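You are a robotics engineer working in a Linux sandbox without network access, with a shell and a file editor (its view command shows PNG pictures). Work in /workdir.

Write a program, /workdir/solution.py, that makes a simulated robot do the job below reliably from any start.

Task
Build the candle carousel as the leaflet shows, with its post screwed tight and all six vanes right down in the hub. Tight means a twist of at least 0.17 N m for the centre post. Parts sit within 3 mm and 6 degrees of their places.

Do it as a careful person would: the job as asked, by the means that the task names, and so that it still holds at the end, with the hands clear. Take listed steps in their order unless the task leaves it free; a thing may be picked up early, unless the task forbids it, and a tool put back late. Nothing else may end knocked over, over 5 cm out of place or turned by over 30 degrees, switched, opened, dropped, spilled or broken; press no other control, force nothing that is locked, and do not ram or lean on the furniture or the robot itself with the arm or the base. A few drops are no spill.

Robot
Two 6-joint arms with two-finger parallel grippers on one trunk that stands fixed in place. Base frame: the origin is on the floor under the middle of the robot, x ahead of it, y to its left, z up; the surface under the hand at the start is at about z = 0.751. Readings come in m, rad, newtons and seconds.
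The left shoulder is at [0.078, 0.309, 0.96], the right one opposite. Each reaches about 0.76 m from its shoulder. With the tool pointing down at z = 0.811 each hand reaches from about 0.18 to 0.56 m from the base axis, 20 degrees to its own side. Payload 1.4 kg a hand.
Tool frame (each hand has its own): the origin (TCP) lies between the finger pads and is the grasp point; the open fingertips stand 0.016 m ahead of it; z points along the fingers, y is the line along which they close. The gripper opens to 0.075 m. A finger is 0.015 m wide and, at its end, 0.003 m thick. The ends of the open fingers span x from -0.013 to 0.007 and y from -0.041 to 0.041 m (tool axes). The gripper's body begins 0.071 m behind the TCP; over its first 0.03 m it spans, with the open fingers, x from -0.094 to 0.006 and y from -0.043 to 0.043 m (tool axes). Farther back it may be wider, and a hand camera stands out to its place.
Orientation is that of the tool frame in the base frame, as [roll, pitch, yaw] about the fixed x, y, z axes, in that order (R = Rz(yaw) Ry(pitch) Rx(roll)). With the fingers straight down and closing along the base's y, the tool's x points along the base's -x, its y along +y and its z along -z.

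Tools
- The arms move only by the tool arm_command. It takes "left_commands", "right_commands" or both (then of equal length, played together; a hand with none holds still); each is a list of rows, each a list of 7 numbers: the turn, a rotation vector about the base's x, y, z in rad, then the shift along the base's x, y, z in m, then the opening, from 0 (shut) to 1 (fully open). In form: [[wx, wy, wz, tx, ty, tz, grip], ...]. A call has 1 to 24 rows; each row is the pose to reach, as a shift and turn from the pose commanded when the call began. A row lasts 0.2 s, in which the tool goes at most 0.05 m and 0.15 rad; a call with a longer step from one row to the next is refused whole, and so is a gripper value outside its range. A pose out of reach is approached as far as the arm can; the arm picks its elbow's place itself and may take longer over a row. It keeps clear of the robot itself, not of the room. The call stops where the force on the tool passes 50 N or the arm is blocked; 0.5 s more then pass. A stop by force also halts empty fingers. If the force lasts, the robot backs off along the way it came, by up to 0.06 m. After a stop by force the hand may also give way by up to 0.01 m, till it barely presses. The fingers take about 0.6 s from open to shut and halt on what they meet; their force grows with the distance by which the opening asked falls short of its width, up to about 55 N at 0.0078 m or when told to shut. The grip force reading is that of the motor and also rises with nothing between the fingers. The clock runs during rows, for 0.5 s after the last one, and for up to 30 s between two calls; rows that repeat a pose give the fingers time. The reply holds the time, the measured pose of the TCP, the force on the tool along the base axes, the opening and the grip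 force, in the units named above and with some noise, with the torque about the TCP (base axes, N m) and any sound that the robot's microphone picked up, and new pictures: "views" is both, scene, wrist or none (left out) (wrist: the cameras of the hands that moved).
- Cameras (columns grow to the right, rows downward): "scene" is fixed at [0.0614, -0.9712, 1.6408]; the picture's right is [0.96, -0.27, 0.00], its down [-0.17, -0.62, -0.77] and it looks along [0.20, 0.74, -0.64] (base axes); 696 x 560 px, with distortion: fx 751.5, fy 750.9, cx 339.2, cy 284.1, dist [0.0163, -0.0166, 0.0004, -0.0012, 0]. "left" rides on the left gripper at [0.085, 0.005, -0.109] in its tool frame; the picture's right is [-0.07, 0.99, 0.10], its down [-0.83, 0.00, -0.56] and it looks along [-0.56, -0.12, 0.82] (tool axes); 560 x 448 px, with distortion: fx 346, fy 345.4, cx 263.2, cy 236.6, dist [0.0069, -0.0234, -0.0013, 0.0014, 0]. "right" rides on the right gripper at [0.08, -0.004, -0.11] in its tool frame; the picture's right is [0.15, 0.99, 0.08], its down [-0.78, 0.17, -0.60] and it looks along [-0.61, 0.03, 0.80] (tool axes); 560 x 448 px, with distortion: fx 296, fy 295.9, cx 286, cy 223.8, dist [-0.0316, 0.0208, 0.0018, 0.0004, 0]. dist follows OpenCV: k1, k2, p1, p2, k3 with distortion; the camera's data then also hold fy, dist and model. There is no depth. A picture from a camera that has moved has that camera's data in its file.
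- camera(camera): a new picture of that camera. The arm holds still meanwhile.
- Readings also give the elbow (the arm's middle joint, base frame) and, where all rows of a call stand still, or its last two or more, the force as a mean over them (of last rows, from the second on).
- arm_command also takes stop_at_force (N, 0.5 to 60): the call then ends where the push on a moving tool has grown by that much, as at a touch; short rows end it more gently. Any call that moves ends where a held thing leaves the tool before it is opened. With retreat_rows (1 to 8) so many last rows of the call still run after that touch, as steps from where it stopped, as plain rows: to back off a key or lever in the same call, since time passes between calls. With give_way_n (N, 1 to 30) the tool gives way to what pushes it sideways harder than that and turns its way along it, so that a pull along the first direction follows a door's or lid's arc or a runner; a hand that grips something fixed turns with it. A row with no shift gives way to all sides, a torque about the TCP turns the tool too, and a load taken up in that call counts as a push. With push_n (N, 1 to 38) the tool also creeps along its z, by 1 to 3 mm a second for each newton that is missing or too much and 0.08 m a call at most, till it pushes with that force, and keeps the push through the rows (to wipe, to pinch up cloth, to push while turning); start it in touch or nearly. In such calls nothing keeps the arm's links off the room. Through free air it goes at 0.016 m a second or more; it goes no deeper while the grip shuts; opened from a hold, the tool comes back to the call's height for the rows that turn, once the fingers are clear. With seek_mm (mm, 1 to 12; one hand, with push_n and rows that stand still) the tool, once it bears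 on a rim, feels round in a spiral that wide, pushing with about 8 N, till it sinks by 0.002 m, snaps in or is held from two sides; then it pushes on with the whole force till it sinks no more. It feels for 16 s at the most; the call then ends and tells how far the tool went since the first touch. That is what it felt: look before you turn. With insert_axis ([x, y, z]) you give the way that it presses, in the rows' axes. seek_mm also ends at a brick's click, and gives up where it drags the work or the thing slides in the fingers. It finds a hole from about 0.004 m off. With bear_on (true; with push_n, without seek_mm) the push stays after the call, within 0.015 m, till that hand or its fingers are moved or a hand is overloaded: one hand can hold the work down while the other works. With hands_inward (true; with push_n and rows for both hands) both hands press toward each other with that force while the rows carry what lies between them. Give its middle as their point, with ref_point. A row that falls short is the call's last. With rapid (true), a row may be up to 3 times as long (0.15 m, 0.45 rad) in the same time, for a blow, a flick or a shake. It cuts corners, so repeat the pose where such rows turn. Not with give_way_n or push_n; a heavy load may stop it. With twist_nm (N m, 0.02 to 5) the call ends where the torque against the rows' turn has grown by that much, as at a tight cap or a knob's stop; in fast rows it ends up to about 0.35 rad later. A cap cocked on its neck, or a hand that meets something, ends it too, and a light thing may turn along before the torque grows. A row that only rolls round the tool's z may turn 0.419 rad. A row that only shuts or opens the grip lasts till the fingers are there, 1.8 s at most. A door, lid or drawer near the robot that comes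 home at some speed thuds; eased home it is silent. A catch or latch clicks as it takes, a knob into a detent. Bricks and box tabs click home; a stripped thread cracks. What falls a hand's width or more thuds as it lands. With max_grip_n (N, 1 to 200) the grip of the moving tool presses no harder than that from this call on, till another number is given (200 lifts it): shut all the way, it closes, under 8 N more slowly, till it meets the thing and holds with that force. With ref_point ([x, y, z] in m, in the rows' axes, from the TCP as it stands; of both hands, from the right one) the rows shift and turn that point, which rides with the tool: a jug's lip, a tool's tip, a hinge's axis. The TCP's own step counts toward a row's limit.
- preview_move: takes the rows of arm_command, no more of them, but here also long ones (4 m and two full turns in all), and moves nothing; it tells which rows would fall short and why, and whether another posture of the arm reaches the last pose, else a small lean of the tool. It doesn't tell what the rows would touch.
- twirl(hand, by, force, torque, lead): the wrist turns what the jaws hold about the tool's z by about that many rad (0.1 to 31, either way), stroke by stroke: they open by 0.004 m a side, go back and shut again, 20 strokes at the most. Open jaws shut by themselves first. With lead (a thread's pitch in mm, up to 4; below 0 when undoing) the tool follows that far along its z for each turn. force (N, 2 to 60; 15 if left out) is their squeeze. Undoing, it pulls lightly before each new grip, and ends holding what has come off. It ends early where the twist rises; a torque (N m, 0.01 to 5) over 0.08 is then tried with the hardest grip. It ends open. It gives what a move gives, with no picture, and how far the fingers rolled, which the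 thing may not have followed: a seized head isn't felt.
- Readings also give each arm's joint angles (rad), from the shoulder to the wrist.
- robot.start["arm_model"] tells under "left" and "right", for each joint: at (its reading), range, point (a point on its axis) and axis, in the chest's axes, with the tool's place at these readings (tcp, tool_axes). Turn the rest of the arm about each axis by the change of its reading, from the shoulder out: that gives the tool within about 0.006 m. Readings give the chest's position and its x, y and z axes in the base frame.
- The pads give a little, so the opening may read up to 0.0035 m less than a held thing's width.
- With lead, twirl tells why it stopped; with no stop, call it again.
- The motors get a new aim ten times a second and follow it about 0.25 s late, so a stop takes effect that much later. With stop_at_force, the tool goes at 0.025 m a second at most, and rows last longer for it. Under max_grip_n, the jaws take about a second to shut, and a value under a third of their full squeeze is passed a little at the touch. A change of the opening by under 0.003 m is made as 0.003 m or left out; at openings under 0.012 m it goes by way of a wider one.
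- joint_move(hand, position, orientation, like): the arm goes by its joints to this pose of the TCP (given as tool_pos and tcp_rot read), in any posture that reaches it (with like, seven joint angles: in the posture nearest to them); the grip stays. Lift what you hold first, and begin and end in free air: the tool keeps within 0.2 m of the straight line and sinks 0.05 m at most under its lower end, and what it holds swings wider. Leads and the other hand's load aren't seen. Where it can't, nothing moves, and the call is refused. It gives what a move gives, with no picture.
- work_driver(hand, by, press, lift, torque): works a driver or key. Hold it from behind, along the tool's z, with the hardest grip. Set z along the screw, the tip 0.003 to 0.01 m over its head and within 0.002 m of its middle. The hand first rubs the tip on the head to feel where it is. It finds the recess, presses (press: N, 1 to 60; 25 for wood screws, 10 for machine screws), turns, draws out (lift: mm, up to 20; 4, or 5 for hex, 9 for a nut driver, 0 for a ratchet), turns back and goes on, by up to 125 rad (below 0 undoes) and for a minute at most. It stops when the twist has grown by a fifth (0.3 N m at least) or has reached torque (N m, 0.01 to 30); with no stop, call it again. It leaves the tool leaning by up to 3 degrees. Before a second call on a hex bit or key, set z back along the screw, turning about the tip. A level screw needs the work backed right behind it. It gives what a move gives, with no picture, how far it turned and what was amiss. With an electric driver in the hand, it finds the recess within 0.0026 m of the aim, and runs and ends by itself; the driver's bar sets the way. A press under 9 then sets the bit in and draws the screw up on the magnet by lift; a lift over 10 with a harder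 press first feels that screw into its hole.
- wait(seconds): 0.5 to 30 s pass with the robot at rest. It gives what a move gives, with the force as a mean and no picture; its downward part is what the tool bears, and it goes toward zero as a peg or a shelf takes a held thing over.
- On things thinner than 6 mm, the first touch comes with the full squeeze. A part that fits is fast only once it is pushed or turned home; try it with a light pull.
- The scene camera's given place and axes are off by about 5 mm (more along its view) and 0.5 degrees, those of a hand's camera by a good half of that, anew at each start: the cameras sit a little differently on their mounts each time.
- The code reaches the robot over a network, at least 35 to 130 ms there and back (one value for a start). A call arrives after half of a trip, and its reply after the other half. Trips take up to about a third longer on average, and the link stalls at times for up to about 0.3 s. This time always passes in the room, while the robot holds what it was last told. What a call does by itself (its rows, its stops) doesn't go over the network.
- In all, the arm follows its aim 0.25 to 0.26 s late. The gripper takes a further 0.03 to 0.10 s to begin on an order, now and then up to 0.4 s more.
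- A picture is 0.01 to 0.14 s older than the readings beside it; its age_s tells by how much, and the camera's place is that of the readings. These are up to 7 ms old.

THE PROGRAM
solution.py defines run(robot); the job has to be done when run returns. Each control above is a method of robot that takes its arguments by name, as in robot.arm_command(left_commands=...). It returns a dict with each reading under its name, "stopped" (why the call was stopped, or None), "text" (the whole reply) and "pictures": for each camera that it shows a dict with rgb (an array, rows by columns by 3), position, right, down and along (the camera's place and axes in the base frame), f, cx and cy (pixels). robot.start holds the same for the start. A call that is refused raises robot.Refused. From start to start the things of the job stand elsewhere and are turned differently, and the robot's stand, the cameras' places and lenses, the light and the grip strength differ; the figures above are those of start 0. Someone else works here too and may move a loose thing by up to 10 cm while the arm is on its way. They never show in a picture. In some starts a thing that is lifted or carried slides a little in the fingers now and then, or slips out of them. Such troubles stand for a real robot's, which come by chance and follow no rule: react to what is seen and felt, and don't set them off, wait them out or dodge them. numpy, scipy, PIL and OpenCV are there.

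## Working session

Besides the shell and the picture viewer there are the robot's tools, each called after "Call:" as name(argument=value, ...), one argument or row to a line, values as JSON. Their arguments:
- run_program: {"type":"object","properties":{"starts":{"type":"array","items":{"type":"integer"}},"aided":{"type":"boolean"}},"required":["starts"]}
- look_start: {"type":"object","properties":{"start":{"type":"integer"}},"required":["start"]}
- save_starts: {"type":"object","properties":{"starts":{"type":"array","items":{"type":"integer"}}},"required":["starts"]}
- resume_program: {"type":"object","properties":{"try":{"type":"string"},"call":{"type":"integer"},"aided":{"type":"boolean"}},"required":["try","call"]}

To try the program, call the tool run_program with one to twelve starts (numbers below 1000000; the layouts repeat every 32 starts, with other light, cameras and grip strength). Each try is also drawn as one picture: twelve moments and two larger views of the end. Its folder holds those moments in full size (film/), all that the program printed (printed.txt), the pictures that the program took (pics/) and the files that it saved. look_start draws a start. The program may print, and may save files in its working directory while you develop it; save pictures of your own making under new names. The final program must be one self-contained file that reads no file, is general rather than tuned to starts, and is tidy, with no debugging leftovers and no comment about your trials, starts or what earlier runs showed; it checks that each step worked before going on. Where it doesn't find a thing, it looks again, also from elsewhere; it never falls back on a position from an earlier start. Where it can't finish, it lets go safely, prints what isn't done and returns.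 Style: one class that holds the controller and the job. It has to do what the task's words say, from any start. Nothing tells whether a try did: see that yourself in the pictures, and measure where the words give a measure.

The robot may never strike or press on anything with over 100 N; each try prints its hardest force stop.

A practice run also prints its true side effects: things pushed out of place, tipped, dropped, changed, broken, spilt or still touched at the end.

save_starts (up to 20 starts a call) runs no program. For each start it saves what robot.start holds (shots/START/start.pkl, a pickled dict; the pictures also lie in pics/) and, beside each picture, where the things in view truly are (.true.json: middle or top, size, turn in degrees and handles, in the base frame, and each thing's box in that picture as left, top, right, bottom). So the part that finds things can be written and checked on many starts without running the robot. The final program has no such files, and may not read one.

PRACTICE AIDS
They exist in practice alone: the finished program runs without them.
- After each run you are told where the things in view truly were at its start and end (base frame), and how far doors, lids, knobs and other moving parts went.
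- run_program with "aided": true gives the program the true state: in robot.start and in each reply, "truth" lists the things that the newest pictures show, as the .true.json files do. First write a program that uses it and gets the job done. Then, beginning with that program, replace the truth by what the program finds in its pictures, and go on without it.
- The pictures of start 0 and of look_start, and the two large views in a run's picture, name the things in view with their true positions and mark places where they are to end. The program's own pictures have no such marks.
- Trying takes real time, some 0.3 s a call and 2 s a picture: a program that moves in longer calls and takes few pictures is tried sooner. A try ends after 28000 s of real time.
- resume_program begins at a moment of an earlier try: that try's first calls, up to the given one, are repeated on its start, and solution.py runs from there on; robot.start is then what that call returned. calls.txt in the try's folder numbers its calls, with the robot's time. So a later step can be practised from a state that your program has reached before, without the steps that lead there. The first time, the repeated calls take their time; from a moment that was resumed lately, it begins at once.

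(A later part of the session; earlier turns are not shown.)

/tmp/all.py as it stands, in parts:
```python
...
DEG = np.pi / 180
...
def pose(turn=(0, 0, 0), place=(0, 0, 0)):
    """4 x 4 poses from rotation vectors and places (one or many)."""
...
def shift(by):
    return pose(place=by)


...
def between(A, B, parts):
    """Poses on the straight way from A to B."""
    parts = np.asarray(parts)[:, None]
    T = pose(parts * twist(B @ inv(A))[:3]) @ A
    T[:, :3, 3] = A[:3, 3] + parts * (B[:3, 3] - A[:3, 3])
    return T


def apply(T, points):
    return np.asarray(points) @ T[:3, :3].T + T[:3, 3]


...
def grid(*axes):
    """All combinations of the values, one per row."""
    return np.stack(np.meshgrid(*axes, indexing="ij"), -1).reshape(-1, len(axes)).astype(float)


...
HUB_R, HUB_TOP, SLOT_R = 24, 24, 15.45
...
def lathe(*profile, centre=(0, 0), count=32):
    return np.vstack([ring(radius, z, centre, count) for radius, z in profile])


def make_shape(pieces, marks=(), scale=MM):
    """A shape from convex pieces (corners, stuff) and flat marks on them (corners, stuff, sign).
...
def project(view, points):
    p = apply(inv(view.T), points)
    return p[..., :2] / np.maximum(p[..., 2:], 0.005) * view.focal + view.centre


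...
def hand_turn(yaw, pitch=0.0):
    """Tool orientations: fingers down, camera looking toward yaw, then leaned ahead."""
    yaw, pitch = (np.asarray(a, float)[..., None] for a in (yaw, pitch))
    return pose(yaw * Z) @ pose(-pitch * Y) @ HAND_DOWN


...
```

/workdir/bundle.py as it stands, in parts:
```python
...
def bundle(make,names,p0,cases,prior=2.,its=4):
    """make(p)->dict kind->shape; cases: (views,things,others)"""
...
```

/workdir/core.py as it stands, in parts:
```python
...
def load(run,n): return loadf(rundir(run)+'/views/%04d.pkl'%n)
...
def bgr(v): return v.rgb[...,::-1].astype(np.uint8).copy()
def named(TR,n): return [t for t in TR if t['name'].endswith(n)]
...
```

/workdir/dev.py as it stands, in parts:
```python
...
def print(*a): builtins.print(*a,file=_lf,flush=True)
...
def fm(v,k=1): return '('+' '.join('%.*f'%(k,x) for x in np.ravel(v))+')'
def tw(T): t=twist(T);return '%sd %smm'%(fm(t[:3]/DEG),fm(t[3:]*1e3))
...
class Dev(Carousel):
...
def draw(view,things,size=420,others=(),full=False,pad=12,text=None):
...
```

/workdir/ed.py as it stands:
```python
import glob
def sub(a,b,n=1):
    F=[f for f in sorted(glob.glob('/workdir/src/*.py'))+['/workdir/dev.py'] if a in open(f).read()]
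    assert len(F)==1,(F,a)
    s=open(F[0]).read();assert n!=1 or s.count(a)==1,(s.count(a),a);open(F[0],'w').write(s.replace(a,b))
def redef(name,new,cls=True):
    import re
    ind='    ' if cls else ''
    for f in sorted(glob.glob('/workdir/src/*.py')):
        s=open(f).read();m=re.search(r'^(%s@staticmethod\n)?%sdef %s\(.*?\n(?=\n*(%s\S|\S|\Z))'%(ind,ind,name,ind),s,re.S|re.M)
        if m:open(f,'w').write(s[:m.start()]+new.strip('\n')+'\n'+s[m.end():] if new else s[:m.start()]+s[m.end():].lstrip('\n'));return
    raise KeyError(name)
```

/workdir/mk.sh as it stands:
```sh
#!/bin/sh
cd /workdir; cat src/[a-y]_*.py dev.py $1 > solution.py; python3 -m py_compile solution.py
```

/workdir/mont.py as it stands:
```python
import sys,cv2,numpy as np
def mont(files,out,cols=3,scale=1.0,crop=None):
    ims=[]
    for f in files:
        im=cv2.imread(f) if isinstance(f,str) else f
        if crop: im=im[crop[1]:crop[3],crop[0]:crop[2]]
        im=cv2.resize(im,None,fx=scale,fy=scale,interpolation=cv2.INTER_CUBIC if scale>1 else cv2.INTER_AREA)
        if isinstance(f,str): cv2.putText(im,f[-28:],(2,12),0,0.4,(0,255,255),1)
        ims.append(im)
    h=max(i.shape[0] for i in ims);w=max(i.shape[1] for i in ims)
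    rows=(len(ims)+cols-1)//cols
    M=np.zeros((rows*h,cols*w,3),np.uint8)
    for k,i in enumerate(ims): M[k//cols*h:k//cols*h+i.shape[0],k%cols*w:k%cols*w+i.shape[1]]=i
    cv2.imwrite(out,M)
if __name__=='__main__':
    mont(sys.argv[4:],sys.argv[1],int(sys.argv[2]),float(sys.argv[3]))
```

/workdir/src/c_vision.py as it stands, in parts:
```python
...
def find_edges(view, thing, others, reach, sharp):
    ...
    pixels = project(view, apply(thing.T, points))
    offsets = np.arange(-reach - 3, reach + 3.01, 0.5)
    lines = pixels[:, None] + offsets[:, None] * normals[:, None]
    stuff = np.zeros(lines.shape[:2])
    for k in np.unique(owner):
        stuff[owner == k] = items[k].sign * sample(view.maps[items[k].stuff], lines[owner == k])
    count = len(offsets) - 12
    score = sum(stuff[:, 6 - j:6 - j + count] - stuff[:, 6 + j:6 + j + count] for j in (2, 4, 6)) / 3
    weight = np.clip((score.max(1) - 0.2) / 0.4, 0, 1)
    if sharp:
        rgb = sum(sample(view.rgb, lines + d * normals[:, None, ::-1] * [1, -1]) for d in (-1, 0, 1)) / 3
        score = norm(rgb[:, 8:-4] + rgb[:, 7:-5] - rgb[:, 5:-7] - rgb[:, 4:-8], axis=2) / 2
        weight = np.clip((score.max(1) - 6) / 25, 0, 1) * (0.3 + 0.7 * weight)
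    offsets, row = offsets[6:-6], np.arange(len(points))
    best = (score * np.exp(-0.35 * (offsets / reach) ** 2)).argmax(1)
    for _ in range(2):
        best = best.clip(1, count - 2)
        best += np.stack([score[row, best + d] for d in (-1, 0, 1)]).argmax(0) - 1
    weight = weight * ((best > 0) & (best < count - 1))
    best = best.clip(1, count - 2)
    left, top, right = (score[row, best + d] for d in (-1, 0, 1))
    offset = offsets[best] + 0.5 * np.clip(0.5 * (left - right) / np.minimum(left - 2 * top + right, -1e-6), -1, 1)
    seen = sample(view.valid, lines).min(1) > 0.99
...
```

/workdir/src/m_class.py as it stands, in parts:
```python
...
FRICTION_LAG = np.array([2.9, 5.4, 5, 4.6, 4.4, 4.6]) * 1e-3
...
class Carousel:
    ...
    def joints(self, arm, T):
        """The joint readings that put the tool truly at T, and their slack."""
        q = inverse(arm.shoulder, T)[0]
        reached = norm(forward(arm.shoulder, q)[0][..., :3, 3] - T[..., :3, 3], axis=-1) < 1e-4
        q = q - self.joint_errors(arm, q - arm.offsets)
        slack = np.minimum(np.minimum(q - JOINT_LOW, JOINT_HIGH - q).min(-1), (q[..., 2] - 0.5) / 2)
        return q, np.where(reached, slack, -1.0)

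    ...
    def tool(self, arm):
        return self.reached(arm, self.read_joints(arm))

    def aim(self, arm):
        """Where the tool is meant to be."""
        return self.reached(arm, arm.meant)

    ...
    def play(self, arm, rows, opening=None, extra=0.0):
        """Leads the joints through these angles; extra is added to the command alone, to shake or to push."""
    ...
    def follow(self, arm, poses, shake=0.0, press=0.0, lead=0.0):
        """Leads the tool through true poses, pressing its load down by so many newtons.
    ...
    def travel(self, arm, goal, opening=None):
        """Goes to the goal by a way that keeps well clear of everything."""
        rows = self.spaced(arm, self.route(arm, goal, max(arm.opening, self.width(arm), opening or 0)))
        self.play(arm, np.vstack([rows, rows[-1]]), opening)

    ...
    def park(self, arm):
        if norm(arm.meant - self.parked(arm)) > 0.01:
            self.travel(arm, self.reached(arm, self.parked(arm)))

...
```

Call:
resume_program(
  try="029_start0",
  call=835,
  aided=true,
)

```text
start 0: the program ran to its end; ended at 1496 s after 71 calls; force stops 0; side effects: the hand isn't clear of carousel vane; picture: runs/030_start0/film.png
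truly, at the start (base frame, m): carousel base middle [0.431, -0.03, 0.769], turned -178.0 degrees; thin red candle middle [0.345, -0.229, 0.808], turned 84.0 degrees; thin red candle middle [0.347, -0.281, 0.808], turned -5.0 degrees; thin red candle middle [0.349, -0.332, 0.808], turned -32.0 degrees; thin red candle middle [0.351, -0.384, 0.808], turned 1.0 degrees; vane hub middle [0.448, -0.176, 0.776], turned 145.0 degrees; wooden vane middle [0.27, 0.297, 0.764], turned -68.0 degrees; wooden vane middle [0.405, 0.321, 0.785], turned -86.0 degrees; wooden vane middle [0.542, 0.326, 0.764], turned 5.0 degrees; wooden vane middle [0.327, 0.183, 0.785], turned -86.0 degrees; wooden vane middle [0.415, 0.189, 0.785], turned -86.0 degrees; wooden vane middle [0.502, 0.196, 0.785], turned -86.0 degrees; centre post middle [0.493, -0.36, 0.844], turned -51.0 degrees; vane board middle [0.41, 0.253, 0.768], turned -86.0 degrees; carousel post board middle [0.435, -0.303, 0.766], turned -88.0 degrees; black bag middle [0.079, 0.782, 0.95], its own corners [[-0.045, 0.581, 0.949], [0.218, 0.592, 0.952], [0.202, 0.991, 0.949], [-0.061, 0.98, 0.949]], 100% lying open
truly, at the end (base frame, m): carousel base middle [0.36, -0.02, 0.769], turned 166.0 degrees; thin red candle middle [0.387, -0.067, 0.812], turned -133.0 degrees; thin red candle middle [0.314, -0.048, 0.812], turned 111.0 degrees; thin red candle middle [0.333, 0.025, 0.812], turned -8.0 degrees; thin red candle middle [0.407, 0.005, 0.812], turned -163.0 degrees; vane hub middle [0.361, -0.02, 0.93], turned 179.0 degrees; wooden vane middle [0.27, 0.297, 0.764], turned -68.0 degrees; wooden vane middle [0.405, 0.321, 0.785], turned -86.0 degrees; wooden vane middle [0.542, 0.326, 0.764], turned 5.0 degrees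; wooden vane middle [0.327, 0.183, 0.785], turned -86.0 degrees; wooden vane middle [0.421, -0.022, 0.94], turned -1.0 degrees; wooden vane middle [0.502, 0.196, 0.785], turned -86.0 degrees; centre post middle [0.36, -0.02, 0.856], turned -117.0 degrees; carousel post board middle [0.436, -0.303, 0.766], turned -88.0 degrees; carousel leaflet middle [0.686, -0.064, 0.884], turned -87.0 degrees; vane board middle [0.41, 0.253, 0.768], turned -86.0 degrees
```

```bash
cd /workdir && ./lg | cut -c1-130
```

```text
== 030_start0
#835 t1366 CHECKPOINT install vane
#837 t1371  locate vane (0.7 -0.0 0.1)d (0.6 3.4 2.7)mm m0.69 err(-10 18 0) tilt 2/2 dyaw 2
#839 t1373  locate vane (-0.2 1.0 -0.5)d (1.6 0.3 -0.1)mm m0.75 err(-10 16 -1) tilt 3/2 dyaw 1
#841 t1379 grasp left vane cost 2.1 final w4 lean 23 slack 0.73 lag(-0.0 -0.8 0.3) F(-0 0 -0) w21.8
#845 t1387  held (0.4 -0.3 0.3)d (-0.1 -0.1 0.1)mm m0.89 lag(-0.5 1.0 -1.2) F(0 -0 -1) w3.1
#845 t1387 seat 0 cost 1.7
#847 t1390  held (-0.3 -0.1 -0.7)d (-0.2 0.1 -0.3)mm m0.92 lag(1.3 -0.0 -2.3) F(1 -1 1) w3.1
#848 t1390  locate hub (-0.0 0.5 -0.1)d (0.5 2.2 0.2)mm m0.91 err(4 12 -2) tilt 1/0
#851 t1394   meas vane h27.7 (4.5 -2.0) (-0.4 -4.1 -1.0) m0.85 0.92 lag(1.3 -0.0 -2.4) F(0 -1 0) w3.1 B(360 -20) 166 0 P165
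#854 t1398   meas vane h26.3 (0.1 -0.2) (-0.3 0.1 -0.0) m0.91 0.91 lag(0.7 0.7 0.8) F(0 1 -0) w3.1 B(360 -20) 166 0 P165
#859 t1409   meas vane h19.3 (0.4 -0.1) (0.1 1.7 -1.9) m0.87 0.90 lag(-0.3 0.3 -0.1) F(-1 1 -1) w3.1 B(360 -20) 166 0 P168
#863 t1416   meas vane h23.3 (0.5 -2.1) (1.9 -0.8 -4.4) m0.83 0.91 lag(0.1 -0.1 -0.8) F(1 -1 1) w3.1 B(360 -20) 166 0 P172
#868 t1427   meas vane h20.9 (-0.7 -0.4) (0.5 0.4 -0.8) m0.85 0.86 lag(-0.0 -0.3 -1.3) F(1 0 -1) w3.1 B(360 -20) 166 0 P172
#876 t1449   meas vane h22.2 (-0.8 -1.5) (-0.9 -0.4 -5.8) m0.87 0.86 lag(-0.1 0.4 0.5) F(-1 2 -2) w3.1 B(360 -20) 166 0 P178
#880 t1457   meas vane h19.7 (0.3 -0.4) (-2.1 -2.4 -0.5) m0.92 0.78 lag(0.4 -1.0 4.8) F(-1 -0 1) w3.1 B(360 -20) 166 0 P178
#883 t1459   meas vane h19.8 (0.3 -0.2) (-2.2 -2.9 0.5) m0.91 0.85 lag(0.4 -1.1 4.9) F(-0 0 1) w3.1 B(360 -20) 166 0 P177
#886 t1464   meas vane h18.0 (0.2 -0.3) (-1.4 -2.1 0.0) m0.91 0.87 lag(-0.3 -0.7 16.9) F(-1 1 11) w3.1 B(360 -20) 166 0 P177
#889 t1469   meas vane h14.2 (0.2 -0.3) (-1.1 -1.7 0.4) m0.91 0.85 lag(0.3 0.0 13.7) F(-0 1 18) w3.1 B(360 -20) 166 0 P177
#892 t1474   meas vane h2.5 (0.1 -0.3) (0.1 -1.0 -1.1) m0.92 0.83 lag(-0.6 0.3 1.5) F(-1 -1 22) w3.1 B(360 -20) 166 0 P177
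#895 t1479   meas vane h2.8 (0.2 -0.3) (0.1 -1.1 -1.4) m0.89 0.83 lag(-0.6 -0.3 -0.5) F(-1 0 25) w3.1 B(360 -20) 166 0 P178
#898 t1484   meas vane h2.7 (0.1 -0.3) (0.2 -0.4 -0.8) m0.91 0.83 lag(-0.1 -0.6 1.3) F(-2 1 32) w3.1 B(360 -20) 166 0 P179
#901 t1488   meas vane h2.9 (0.2 -0.3) (0.1 -0.7 -0.6) m0.86 0.82 lag(-0.3 -0.8 2.6) F(-4 3 36) w3.1 B(360 -20) 166 0 P179
#906 t1496   meas vane h1.6 (-0.0 0.0) (0.6 0.6 0.4) m0.87 0.89 lag(0.5 0.1 2.2) F(-0 2 -2) w13.2 B(360 -20) 166 0 P179
Setback: the vane doesn't sit right down.
#906 t1496    at install
#906 t1496 CHECKPOINT setback
#906 t1496 END real 165 cpu 5 {'post': 1, 'candle': 4, 'hub': 1, 'vane': 0}
```

```bash
cd /workdir && export OMP_NUM_THREADS=1; cat > /tmp/t2.py <<'E'
import sys;sys.path.insert(0,'/workdir')
from core import *
ims=[]
for n in(854,901,906,905):
    v=load('030',n);T=v.things;p=[t for t in T if t.kind=='vane' and hasattr(t,'seat')][0];h=[t for t in T if t.kind=='hub'][0]
    c=project(v,apply(h.T,np.array([0,0,.024]))*.5+.5*apply(p.T,[.03,0,0]));k=4
    ims.append(cv2.warpAffine(bgr(v),np.array([[k,0,350-k*c[0]],[0,k,350-k*c[1]]]),(700,700),flags=cv2.INTER_CUBIC))
for t in named(v.truth,'vane')+named(v.truth,'hub')+named(load('030',837).truth,'vane')[:2]+named(load('030',837).truth,'vane board'):print(t)
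mont(ims,'v/a.png',2,1)
E
python3 /tmp/t2.py
```

```text
{'name': 'wooden vane', 'centre': [0.27, 0.297, 0.764], 'size': [0.096, 0.041, 0.04], 'yaw': -68.0, 'tilt': 31, 'foot_top_z': [0.73, 0.798]}
{'name': 'wooden vane', 'centre': [0.405, 0.321, 0.785], 'size': [0.096, 0.041, 0.04], 'yaw': -86.0, 'tilt': 2, 'foot_top_z': [0.763, 0.806]}
{'name': 'wooden vane', 'centre': [0.542, 0.326, 0.764], 'size': [0.096, 0.041, 0.04], 'yaw': 5.0, 'tilt': 37, 'foot_top_z': [0.721, 0.808]}
{'name': 'wooden vane', 'centre': [0.327, 0.183, 0.785], 'size': [0.096, 0.041, 0.04], 'yaw': -86.0, 'tilt': 2, 'foot_top_z': [0.763, 0.806]}
{'name': 'wooden vane', 'centre': [0.421, -0.022, 0.94], 'size': [0.096, 0.041, 0.04], 'yaw': -1.0, 'tilt': 5, 'foot_top_z': [0.916, 0.964]}
{'name': 'wooden vane', 'centre': [0.502, 0.196, 0.785], 'size': [0.096, 0.041, 0.04], 'yaw': -86.0, 'tilt': 2, 'foot_top_z': [0.763, 0.806]}
{'name': 'vane hub', 'centre': [0.361, -0.02, 0.93], 'size': [0.054, 0.054, 0.027], 'yaw': 179.0, 'tilt': 3, 'foot_top_z': [0.915, 0.945]}
{'name': 'wooden vane', 'centre': [0.27, 0.297, 0.764], 'size': [0.096, 0.041, 0.04], 'yaw': -68.0, 'tilt': 31, 'foot_top_z': [0.73, 0.798]}
{'name': 'wooden vane', 'centre': [0.405, 0.321, 0.785], 'size': [0.096, 0.041, 0.04], 'yaw': -86.0, 'tilt': 2, 'foot_top_z': [0.763, 0.806]}
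{'name': 'vane board', 'centre': [0.41, 0.253, 0.768], 'size': [0.268, 0.289, 0.034], 'yaw': -86.0, 'tilt': 0, 'foot_top_z': [0.751, 0.785]}
```

View /workdir/v/a.png

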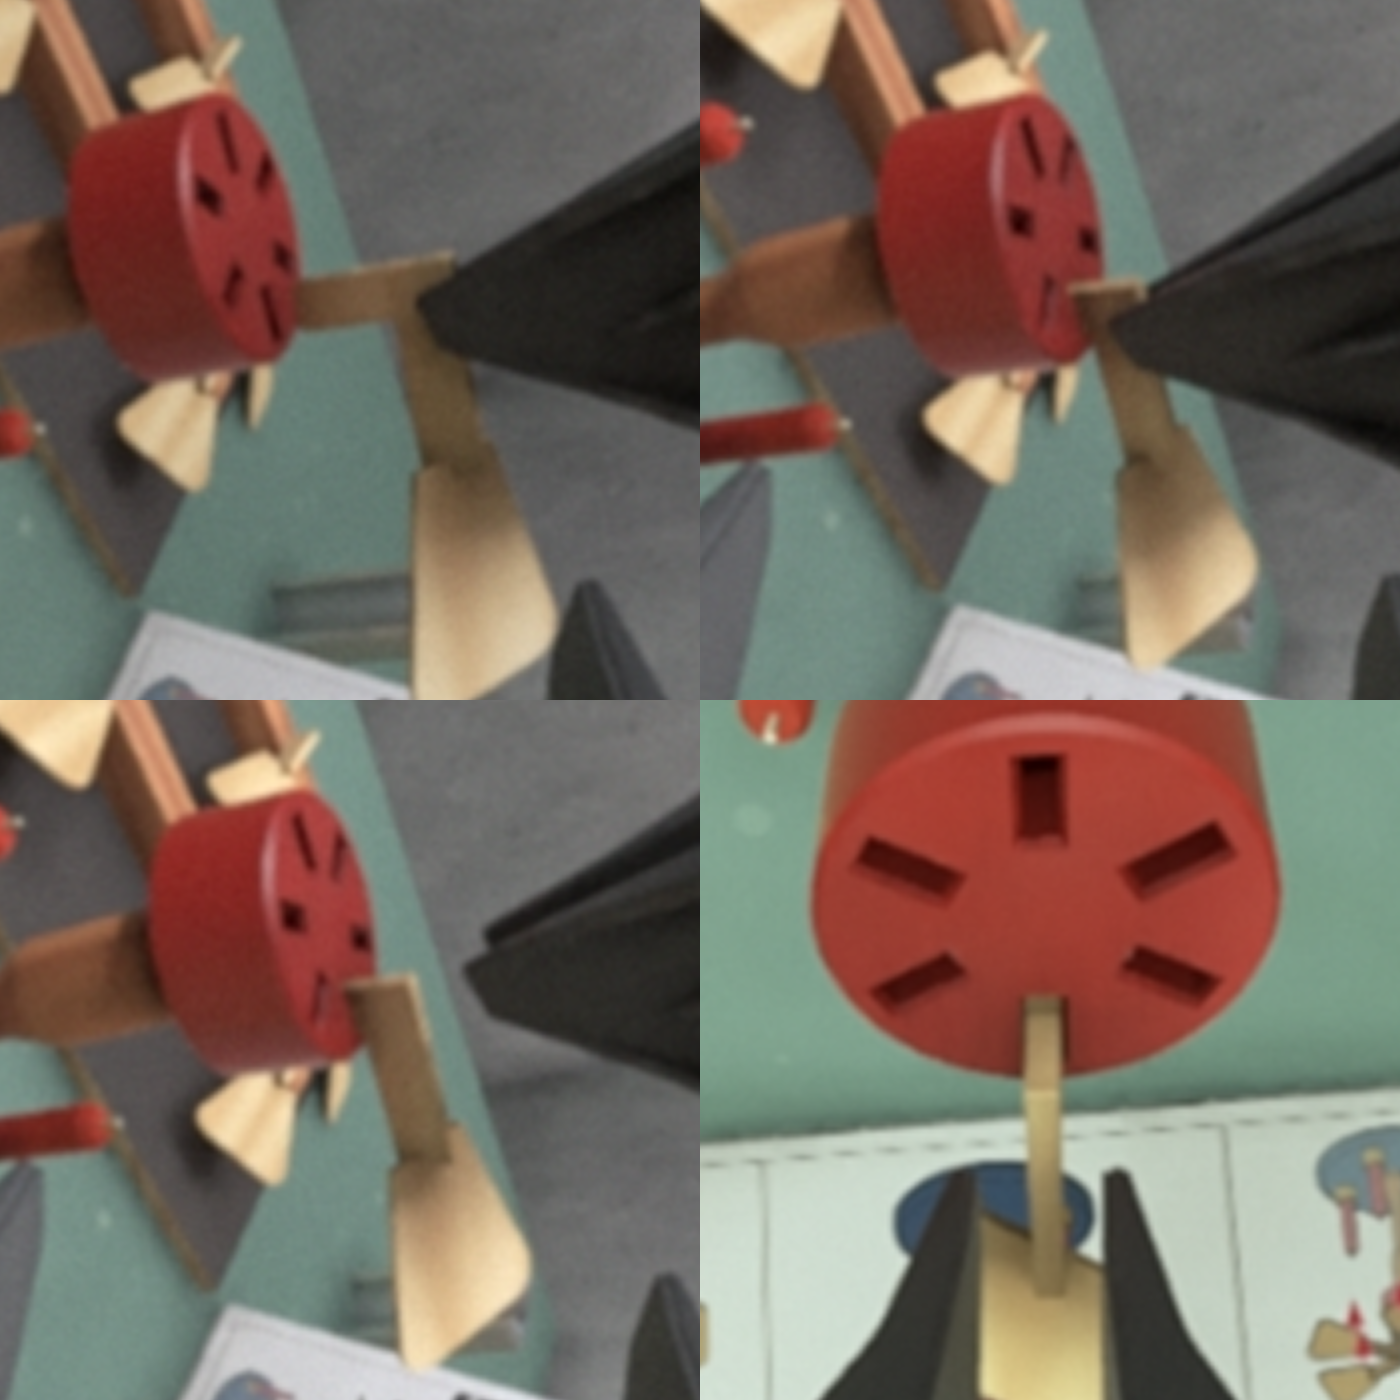

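```bash
cd /workdir && export OMP_NUM_THREADS=1 && cat > /tmp/t.py <<'E'
import sys;sys.path.insert(0,'/workdir')
from bundle import *
cases=[]
for r,a in [('029',n) for n in(852,855,867,888,891)]+[('030',n) for n in(851,854,863,876,889,892,901,906,906)]:
    V=[load(r,a-1),load(r,a)];T=V[1].things;cases.append((V,[[t for t in T if t.kind=='vane' and hasattr(t,'seat')][0],[t for t in T if t.kind=='hub'][0]],[T[0]]))
k=V[0].scale
def make(p):
    top,bot,dep,x0,x1,th,rx,rw,end,cr,cw,ang,bz,bt,ht,ch,s0,s1,sw=p
    hub = lathe((HUB_R - ch, 0), (HUB_R, ch), (HUB_R, ht - ch), (HUB_R - ch, ht), count=60)
    slot = grid([s0,s1], [-sw,sw], [ht]);slots = [(apply(pose(k * 60 * DEG * Z), slot), "dark", 1) for k in range(6)]
    corner = np.linspace(104.6, 0, 7) * DEG
    half = np.vstack([[rx,rw], np.c_[end - cr + cr * np.cos(corner), cw -cr+ cr * np.sin(corner)]])
    blade = np.array([[x, y * side, z] for x, y in half for side in (-1, 1) for z in (-bt, bt)])
    vane = [apply(pose(ang * DEG * X,bz*Z), blade), grid([x0, 36], [-th, th], [bot,top]),grid([x0,x1], [-th,th], [dep,top])]
    return dict(hub=make_shape([(hub, "red")], slots, k),vane=make_shape([(c, "pale") for c in vane], (), k))
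p=bundle(make,'top bot dep x0 x1 th rx rw end cr cw ang bz bt ht ch s0 s1 sw',[5.8,-5.8,-22.8,-4.65,4.65,1.9,31.6,10.27,81.35,7.4,21.06,30,0,1,24,.8,10.2,20.7,2.33],cases)
ims=[]
for V,(v,B),_ in cases:
    o=inv(B.T@v.seat)@v.T;print(V[1].n,tw(o),'gap %.2f'%(o[2,3]/k+29.8+p[1]-p[14]),'%.2f %.2f'%(v.match,B.match))
    if V[1].n in(855,854,901,906) and len(ims)<8:ims+=[draw(w,[v,B],pad=15) for w in V]
mont(ims,'v/a.png',4,1)
E
python3 /tmp/t.py
```

```text
match 0.83 0.82
match 0.91 0.84
match 0.9 0.84
match 0.91 0.84
top 5.80>6.06(0.78) bot -5.80>-5.43(0.77) dep -22.80>-24.04(0.79) x0 -4.65>-4.05(0.78) x1 4.65>4.08(0.78) th 1.90>1.88(0.03) rx 31.60>30.67(0.89) rw 10.27>10.03(0.21) end 81.35>82.14(0.82) cr 7.40>7.64(0.41) cw 21.06>20.89(0.20) ang 30.00>30.18(0.57) bz 0.00>0.56(0.78) bt 1.00>0.45(0.25) ht 24.00>24.40(0.08) ch 0.80>0.99(0.06) s0 10.20>10.01(0.04) s1 20.70>20.64(0.04) sw 2.33>2.51(0.02)
852 (-0.1 -1.0 0.1)d (-0.7 -1.7 28.9)mm gap 26.02 0.95 0.85
855 (-0.4 -0.0 1.0)d (0.2 -0.2 25.1)mm gap 22.64 0.82 0.85
867 (-0.3 -0.6 1.0)d (1.2 0.9 22.8)mm gap 20.59 0.89 0.84
888 (-0.6 -2.4 1.0)d (-0.5 0.1 13.7)mm gap 12.32 0.86 0.80
891 (0.1 -0.2 0.8)d (0.5 -0.2 1.5)mm gap 1.31 0.88 0.77
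851 (-0.3 -2.2 0.0)d (3.9 -1.9 28.1)mm gap 25.36 0.90 0.91
854 (0.1 0.8 0.7)d (0.9 -0.2 26.7)mm gap 24.04 0.88 0.88
863 (2.4 0.3 -3.1)d (0.8 -3.1 23.4)mm gap 21.11 0.94 0.89
876 (-0.2 0.4 -4.1)d (0.2 -1.4 22.2)mm gap 20.00 0.90 0.82
889 (-0.5 -1.4 1.2)d (1.0 0.0 14.1)mm gap 12.71 0.92 0.81
892 (1.1 0.7 1.2)d (1.8 -0.3 1.7)mm gap 1.50 0.95 0.81
901 (1.1 -0.1 0.7)d (1.7 -0.4 2.1)mm gap 1.82 0.92 0.82
906 (1.1 0.9 0.7)d (2.1 -0.3 0.6)mm gap 0.50 0.93 0.87
906 (1.1 0.9 0.7)d (2.1 -0.3 0.6)mm gap 0.50 0.93 0.87
```

View /workdir/v/a.png

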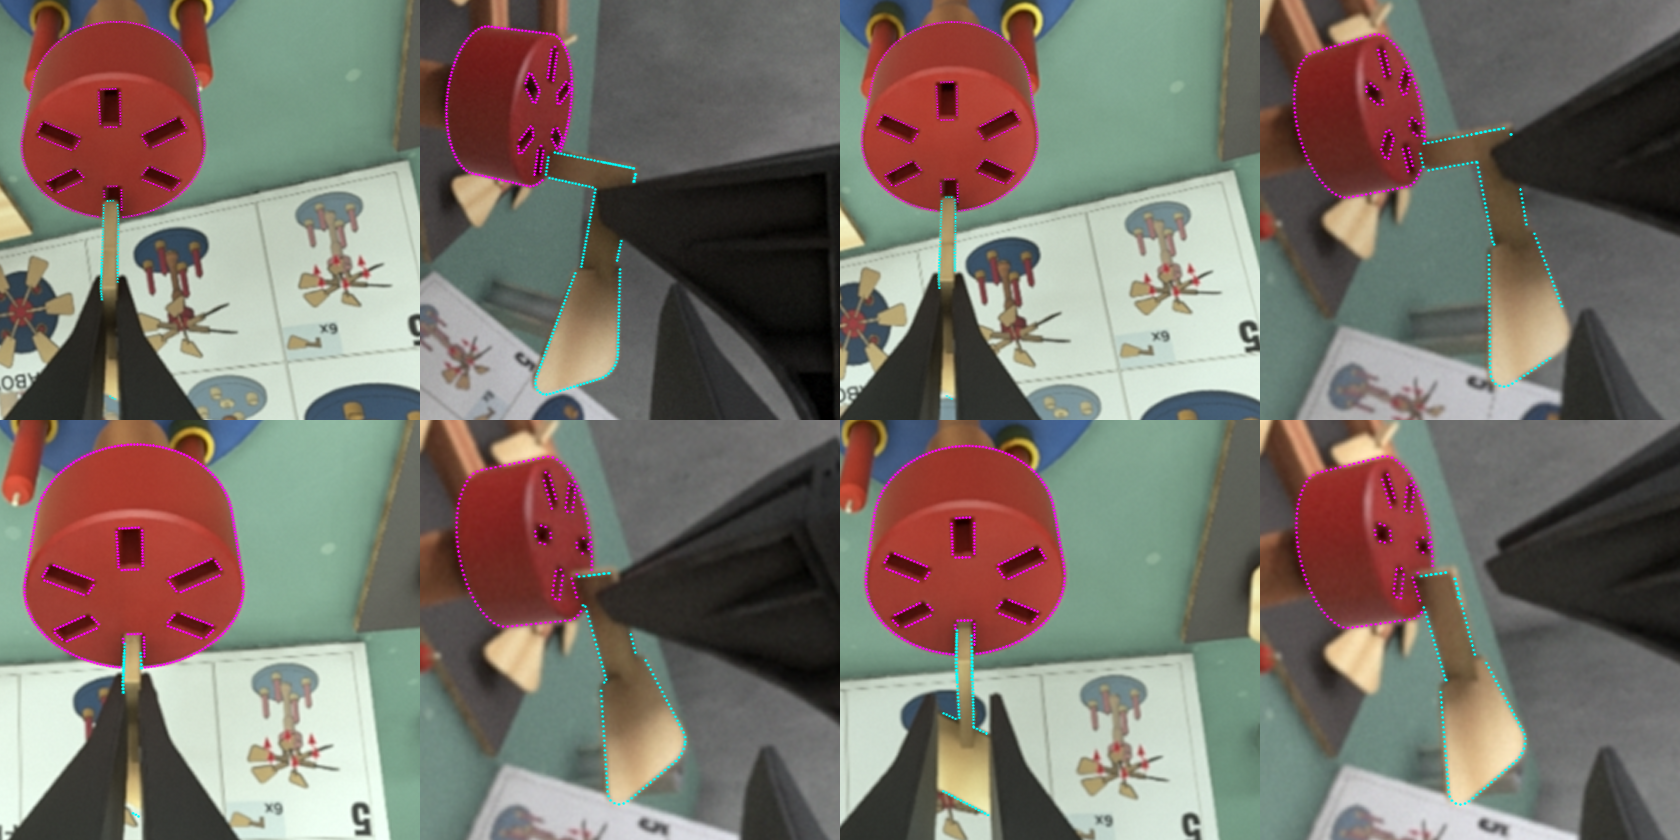

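```bash
cd /workdir && export OMP_NUM_THREADS=1 && cat > /tmp/e.py <<'E'
import sys;sys.path.insert(0,'/workdir')
from ed import *
sub('''    weight = np.clip((score.max(1) - 0.2) / 0.4, 0, 1)
    if sharp:
''','''    weight, likely = np.clip((score.max(1) - 0.2) / 0.4, 0, 1), 1.0
    if sharp:
        likely = 0.25 + (stuff[:, 3:-9] - stuff[:, 9:-3]).clip(0, 1)
''')
sub("best = (score * np.exp(","best = (score * likely * np.exp(")
E
python3 /tmp/e.py; python3 /tmp/t.py
```

```text
match 0.87 0.83
match 0.88 0.83
match 0.88 0.83
match 0.89 0.83
top 5.80>6.03(0.77) bot -5.80>-5.82(0.76) dep -22.80>-23.26(0.78) x0 -4.65>-4.62(0.77) x1 4.65>4.49(0.77) th 1.90>1.91(0.03) rx 31.60>30.88(0.85) rw 10.27>10.20(0.21) end 81.35>81.84(0.81) cr 7.40>7.52(0.40) cw 21.06>21.28(0.21) ang 30.00>29.82(0.56) bz 0.00>0.08(0.77) bt 1.00>0.24(0.23) ht 24.00>24.12(0.08) ch 0.80>0.81(0.06) s0 10.20>10.14(0.05) s1 20.70>20.58(0.04) sw 2.33>2.38(0.02)
852 (-0.2 -1.3 -0.5)d (-1.1 -1.7 28.8)mm gap 25.84 0.88 0.83
855 (-0.6 -0.4 0.3)d (-0.3 -0.1 24.9)mm gap 22.33 0.85 0.84
867 (-0.5 -0.9 0.3)d (0.7 1.0 22.9)mm gap 20.49 0.85 0.83
888 (-0.1 -2.0 0.5)d (-0.4 0.0 14.4)mm gap 12.86 0.84 0.81
891 (0.6 -0.5 0.2)d (-0.2 -0.1 1.7)mm gap 1.35 0.82 0.78
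851 (-0.3 -2.8 -0.5)d (3.6 -1.9 27.7)mm gap 24.84 0.89 0.86
854 (0.0 0.4 -0.0)d (0.4 -0.1 26.4)mm gap 23.69 0.93 0.87
863 (2.2 0.1 -3.9)d (0.4 -3.0 23.3)mm gap 20.85 0.93 0.85
876 (-0.6 -0.1 -5.3)d (-0.5 -1.2 22.3)mm gap 19.98 0.89 0.82
889 (-0.7 -1.1 0.7)d (-0.4 0.1 14.0)mm gap 12.46 0.92 0.84
892 (0.5 -1.0 -1.0)d (-0.3 -0.3 2.2)mm gap 1.84 0.91 0.82
901 (0.5 -0.6 -0.7)d (-0.2 -0.3 2.2)mm gap 1.84 0.91 0.83
906 (0.8 0.9 0.3)d (0.1 -0.3 1.8)mm gap 1.53 0.89 0.86
906 (0.8 0.9 0.3)d (0.1 -0.3 1.8)mm gap 1.53 0.89 0.86
```

View /workdir/v/a.png

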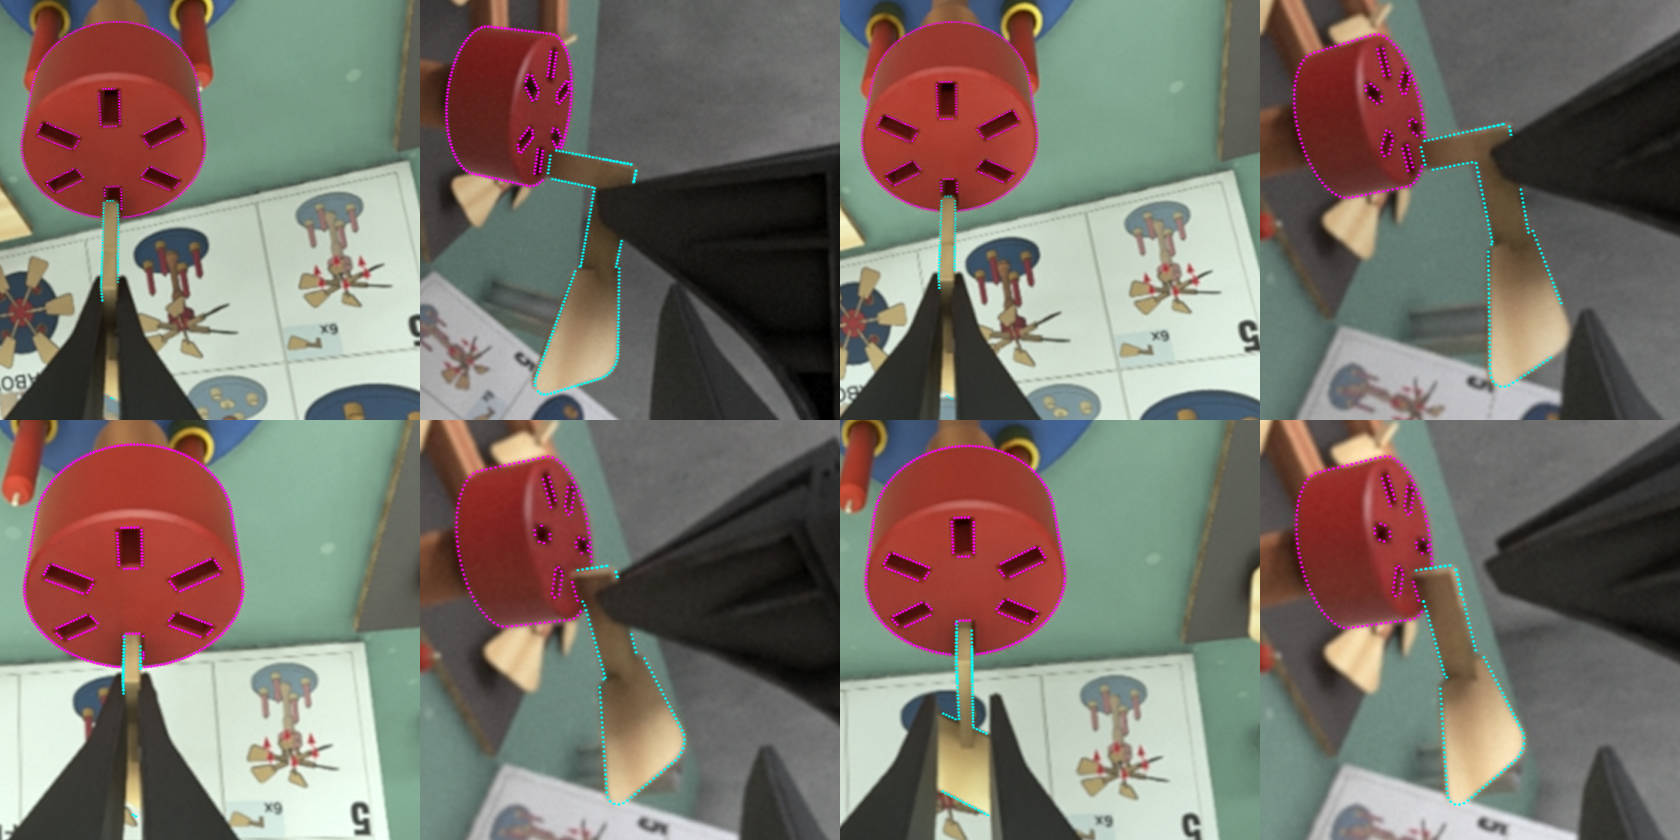

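View /workdir/runs/030_start0/film.png

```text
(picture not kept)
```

```bash
cd /workdir && cat > x8.py <<'E'
def run(robot):
    Dev.until=None;s=Dev(robot);rng=np.random.default_rng(1);s.fences=[];s.park(s.right);a=s.left
    def err(G): return (apply(s.tool(a),[0,0,.03])-apply(G,[0,0,.03]))*1e3
    out={}
    for k in range(4):
        G0=shift(np.array([.37,0.0,.97])+rng.normal(0,.008,3))@hand_turn(-.85+rng.normal(0,.35),.38+rng.normal(0,.04));s.travel(a,G0)
        for name,rows,power,least in(('dither',0,0,0),('lin10',10,1,.012),('quad12',12,2,.012),('lin5',5,1,.012),('lin8 .02',8,1,.02),('lin10 .006',10,1,.006),('lin18',18,1,.012)):
            R=[]
            for j in range(6):
                G=shift(rng.normal(0,.0005,3))@G0
                if not rows:
                    parts=np.arange(1,16);s.follow(a,between(s.aim(a),G,(parts/3).clip(0,1)),(1.1-parts/15)*(parts<14))
                else:
                    q=s.joints(a,G)[0];d=s.joints(a,shift(.005*Z)@G0)[0]-s.joints(a,G0)[0];sg=np.where(d<-1e-4,-1,1);d=sg*abs(d).clip(least)
                    Q=np.vstack([np.linspace(a.meant,q+d,4)[1:],q+d,q+d*np.linspace(1,0,rows+1)[1:,None]**power])
                    s.play(a,Q,extra=FRICTION_LAG*sg*np.r_[[1]*4,[-1]*rows][:,None])
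                R.append(err(G))
            R=np.array(R);out.setdefault(name,[]).append(R)
    for n,R in out.items():
        R=np.array(R);print(n,'bias',fm(np.sqrt((R.mean(1)**2).mean(0)),2),'sd',fm(np.sqrt(R.var(1,ddof=1).mean(0)),2))
E
./mk.sh x8.py
```

```text
(no output)
```

Call:
run_program(
  starts=[0,3],
  aided=true,
)

```text
start 0: the program ran to its end; ended at 598 s after 173 calls; force stops 0; side effects: none; picture: runs/031_start0/film.png
truly, at the start (base frame, m): carousel base middle [0.431, -0.03, 0.769], turned -178.0 degrees; thin red candle middle [0.345, -0.229, 0.808], turned 84.0 degrees; thin red candle middle [0.347, -0.281, 0.808], turned -5.0 degrees; thin red candle middle [0.349, -0.332, 0.808], turned -32.0 degrees; thin red candle middle [0.351, -0.384, 0.808], turned 1.0 degrees; vane hub middle [0.448, -0.176, 0.776], turned 145.0 degrees; wooden vane middle [0.27, 0.297, 0.764], turned -68.0 degrees; wooden vane middle [0.405, 0.321, 0.785], turned -86.0 degrees; wooden vane middle [0.542, 0.326, 0.764], turned 5.0 degrees; wooden vane middle [0.327, 0.183, 0.785], turned -86.0 degrees; wooden vane middle [0.415, 0.189, 0.785], turned -86.0 degrees; wooden vane middle [0.502, 0.196, 0.785], turned -86.0 degrees; centre post middle [0.493, -0.36, 0.844], turned -51.0 degrees; mould half middle [0.472, 0.507, 0.805], turned 126.0 degrees; vane board middle [0.41, 0.253, 0.768], turned -86.0 degrees; carousel post board middle [0.435, -0.303, 0.766], turned -88.0 degrees
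truly, at the end (base frame, m): carousel base middle [0.431, -0.03, 0.769], turned -178.0 degrees; thin red candle middle [0.345, -0.229, 0.808], turned 84.0 degrees; thin red candle middle [0.347, -0.281, 0.808], turned -5.0 degrees; thin red candle middle [0.349, -0.332, 0.808], turned -32.0 degrees; thin red candle middle [0.351, -0.384, 0.808], turned 1.0 degrees; vane hub middle [0.448, -0.176, 0.776], turned 145.0 degrees; wooden vane middle [0.27, 0.297, 0.764], turned -68.0 degrees; wooden vane middle [0.405, 0.321, 0.785], turned -86.0 degrees; wooden vane middle [0.542, 0.326, 0.764], turned 5.0 degrees; wooden vane middle [0.327, 0.183, 0.785], turned -86.0 degrees; wooden vane middle [0.415, 0.189, 0.785], turned -86.0 degrees; wooden vane middle [0.502, 0.196, 0.785], turned -86.0 degrees; centre post middle [0.493, -0.36, 0.844], turned -51.0 degrees; carousel post board middle [0.435, -0.303, 0.766], turned -88.0 degrees; vane board middle [0.41, 0.253, 0.768], turned -86.0 degrees; carousel leaflet middle [0.686, -0.064, 0.884], turned -87.0 degrees

start 3: the program ran to its end; ended at 599 s after 173 calls; force stops 0; side effects: none; picture: runs/031_start3/film.png
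truly, at the start (base frame, m): carousel base middle [0.442, 0.136, 0.776], turned -176.0 degrees; thin red candle middle [0.359, -0.102, 0.816], turned 43.0 degrees; thin red candle middle [0.363, -0.153, 0.816], turned 149.0 degrees; thin red candle middle [0.367, -0.205, 0.816], turned 84.0 degrees; thin red candle middle [0.371, -0.256, 0.816], turned -95.0 degrees; vane hub middle [0.475, -0.064, 0.784], turned -30.0 degrees; wooden vane middle [0.286, 0.458, 0.792], turned -88.0 degrees; wooden vane middle [0.374, 0.461, 0.792], turned -88.0 degrees; wooden vane middle [0.461, 0.465, 0.792], turned -88.0 degrees; wooden vane middle [0.292, 0.326, 0.792], turned -88.0 degrees; wooden vane middle [0.379, 0.329, 0.792], turned -88.0 degrees; wooden vane middle [0.467, 0.333, 0.792], turned -88.0 degrees; centre post middle [0.512, -0.202, 0.852], turned 46.0 degrees; vane board middle [0.377, 0.393, 0.776], turned -88.0 degrees; carousel post board middle [0.452, -0.172, 0.774], turned -85.0 degrees; wick pin middle [0.614, 0.376, 0.819], turned -85.0 degrees
truly, at the end (base frame, m): carousel base middle [0.442, 0.136, 0.776], turned -176.0 degrees; thin red candle middle [0.359, -0.102, 0.816], turned 43.0 degrees; thin red candle middle [0.363, -0.153, 0.816], turned 149.0 degrees; thin red candle middle [0.367, -0.205, 0.816], turned 84.0 degrees; thin red candle middle [0.371, -0.256, 0.816], turned -95.0 degrees; vane hub middle [0.475, -0.064, 0.784], turned -30.0 degrees; wooden vane middle [0.286, 0.458, 0.792], turned -88.0 degrees; wooden vane middle [0.374, 0.461, 0.792], turned -88.0 degrees; wooden vane middle [0.461, 0.465, 0.792], turned -88.0 degrees; wooden vane middle [0.292, 0.326, 0.792], turned -88.0 degrees; wooden vane middle [0.379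, 0.329, 0.792], turned -88.0 degrees; wooden vane middle [0.467, 0.333, 0.792], turned -88.0 degrees; centre post middle [0.512, -0.202, 0.852], turned 46.0 degrees; carousel post board middle [0.452, -0.172, 0.774], turned -85.0 degrees; mould half middle [0.532, -0.453, 0.809], turned 92.0 degrees; carousel leaflet middle [0.687, 0.078, 0.892], turned -84.0 degrees
```

```bash
cd /workdir && ./lg
```

```text
== 031_start0
dither bias (0.23 0.26 0.21) sd (0.27 0.38 0.51)
lin10 bias (0.32 0.22 0.60) sd (0.37 0.44 0.49)
quad12 bias (0.34 0.26 0.82) sd (0.48 0.36 0.65)
lin5 bias (0.23 0.09 0.79) sd (0.32 0.42 0.67)
lin8 .02 bias (0.33 0.16 0.83) sd (0.43 0.42 0.63)
lin10 .006 bias (0.39 0.25 0.48) sd (0.38 0.35 0.75)
lin18 bias (0.30 0.16 0.44) sd (0.40 0.36 0.52)
== 031_start3
dither bias (0.40 0.54 0.10) sd (0.56 0.67 0.82)
lin10 bias (0.28 0.22 1.02) sd (0.55 0.38 0.55)
quad12 bias (0.37 0.32 1.06) sd (0.47 0.58 0.83)
lin5 bias (0.30 0.23 0.91) sd (0.48 0.56 0.60)
lin8 .02 bias (0.21 0.12 1.36) sd (0.71 0.70 0.70)
lin10 .006 bias (0.40 0.25 0.77) sd (0.55 0.48 1.20)
lin18 bias (0.42 0.13 0.93) sd (0.55 0.50 0.61)
```

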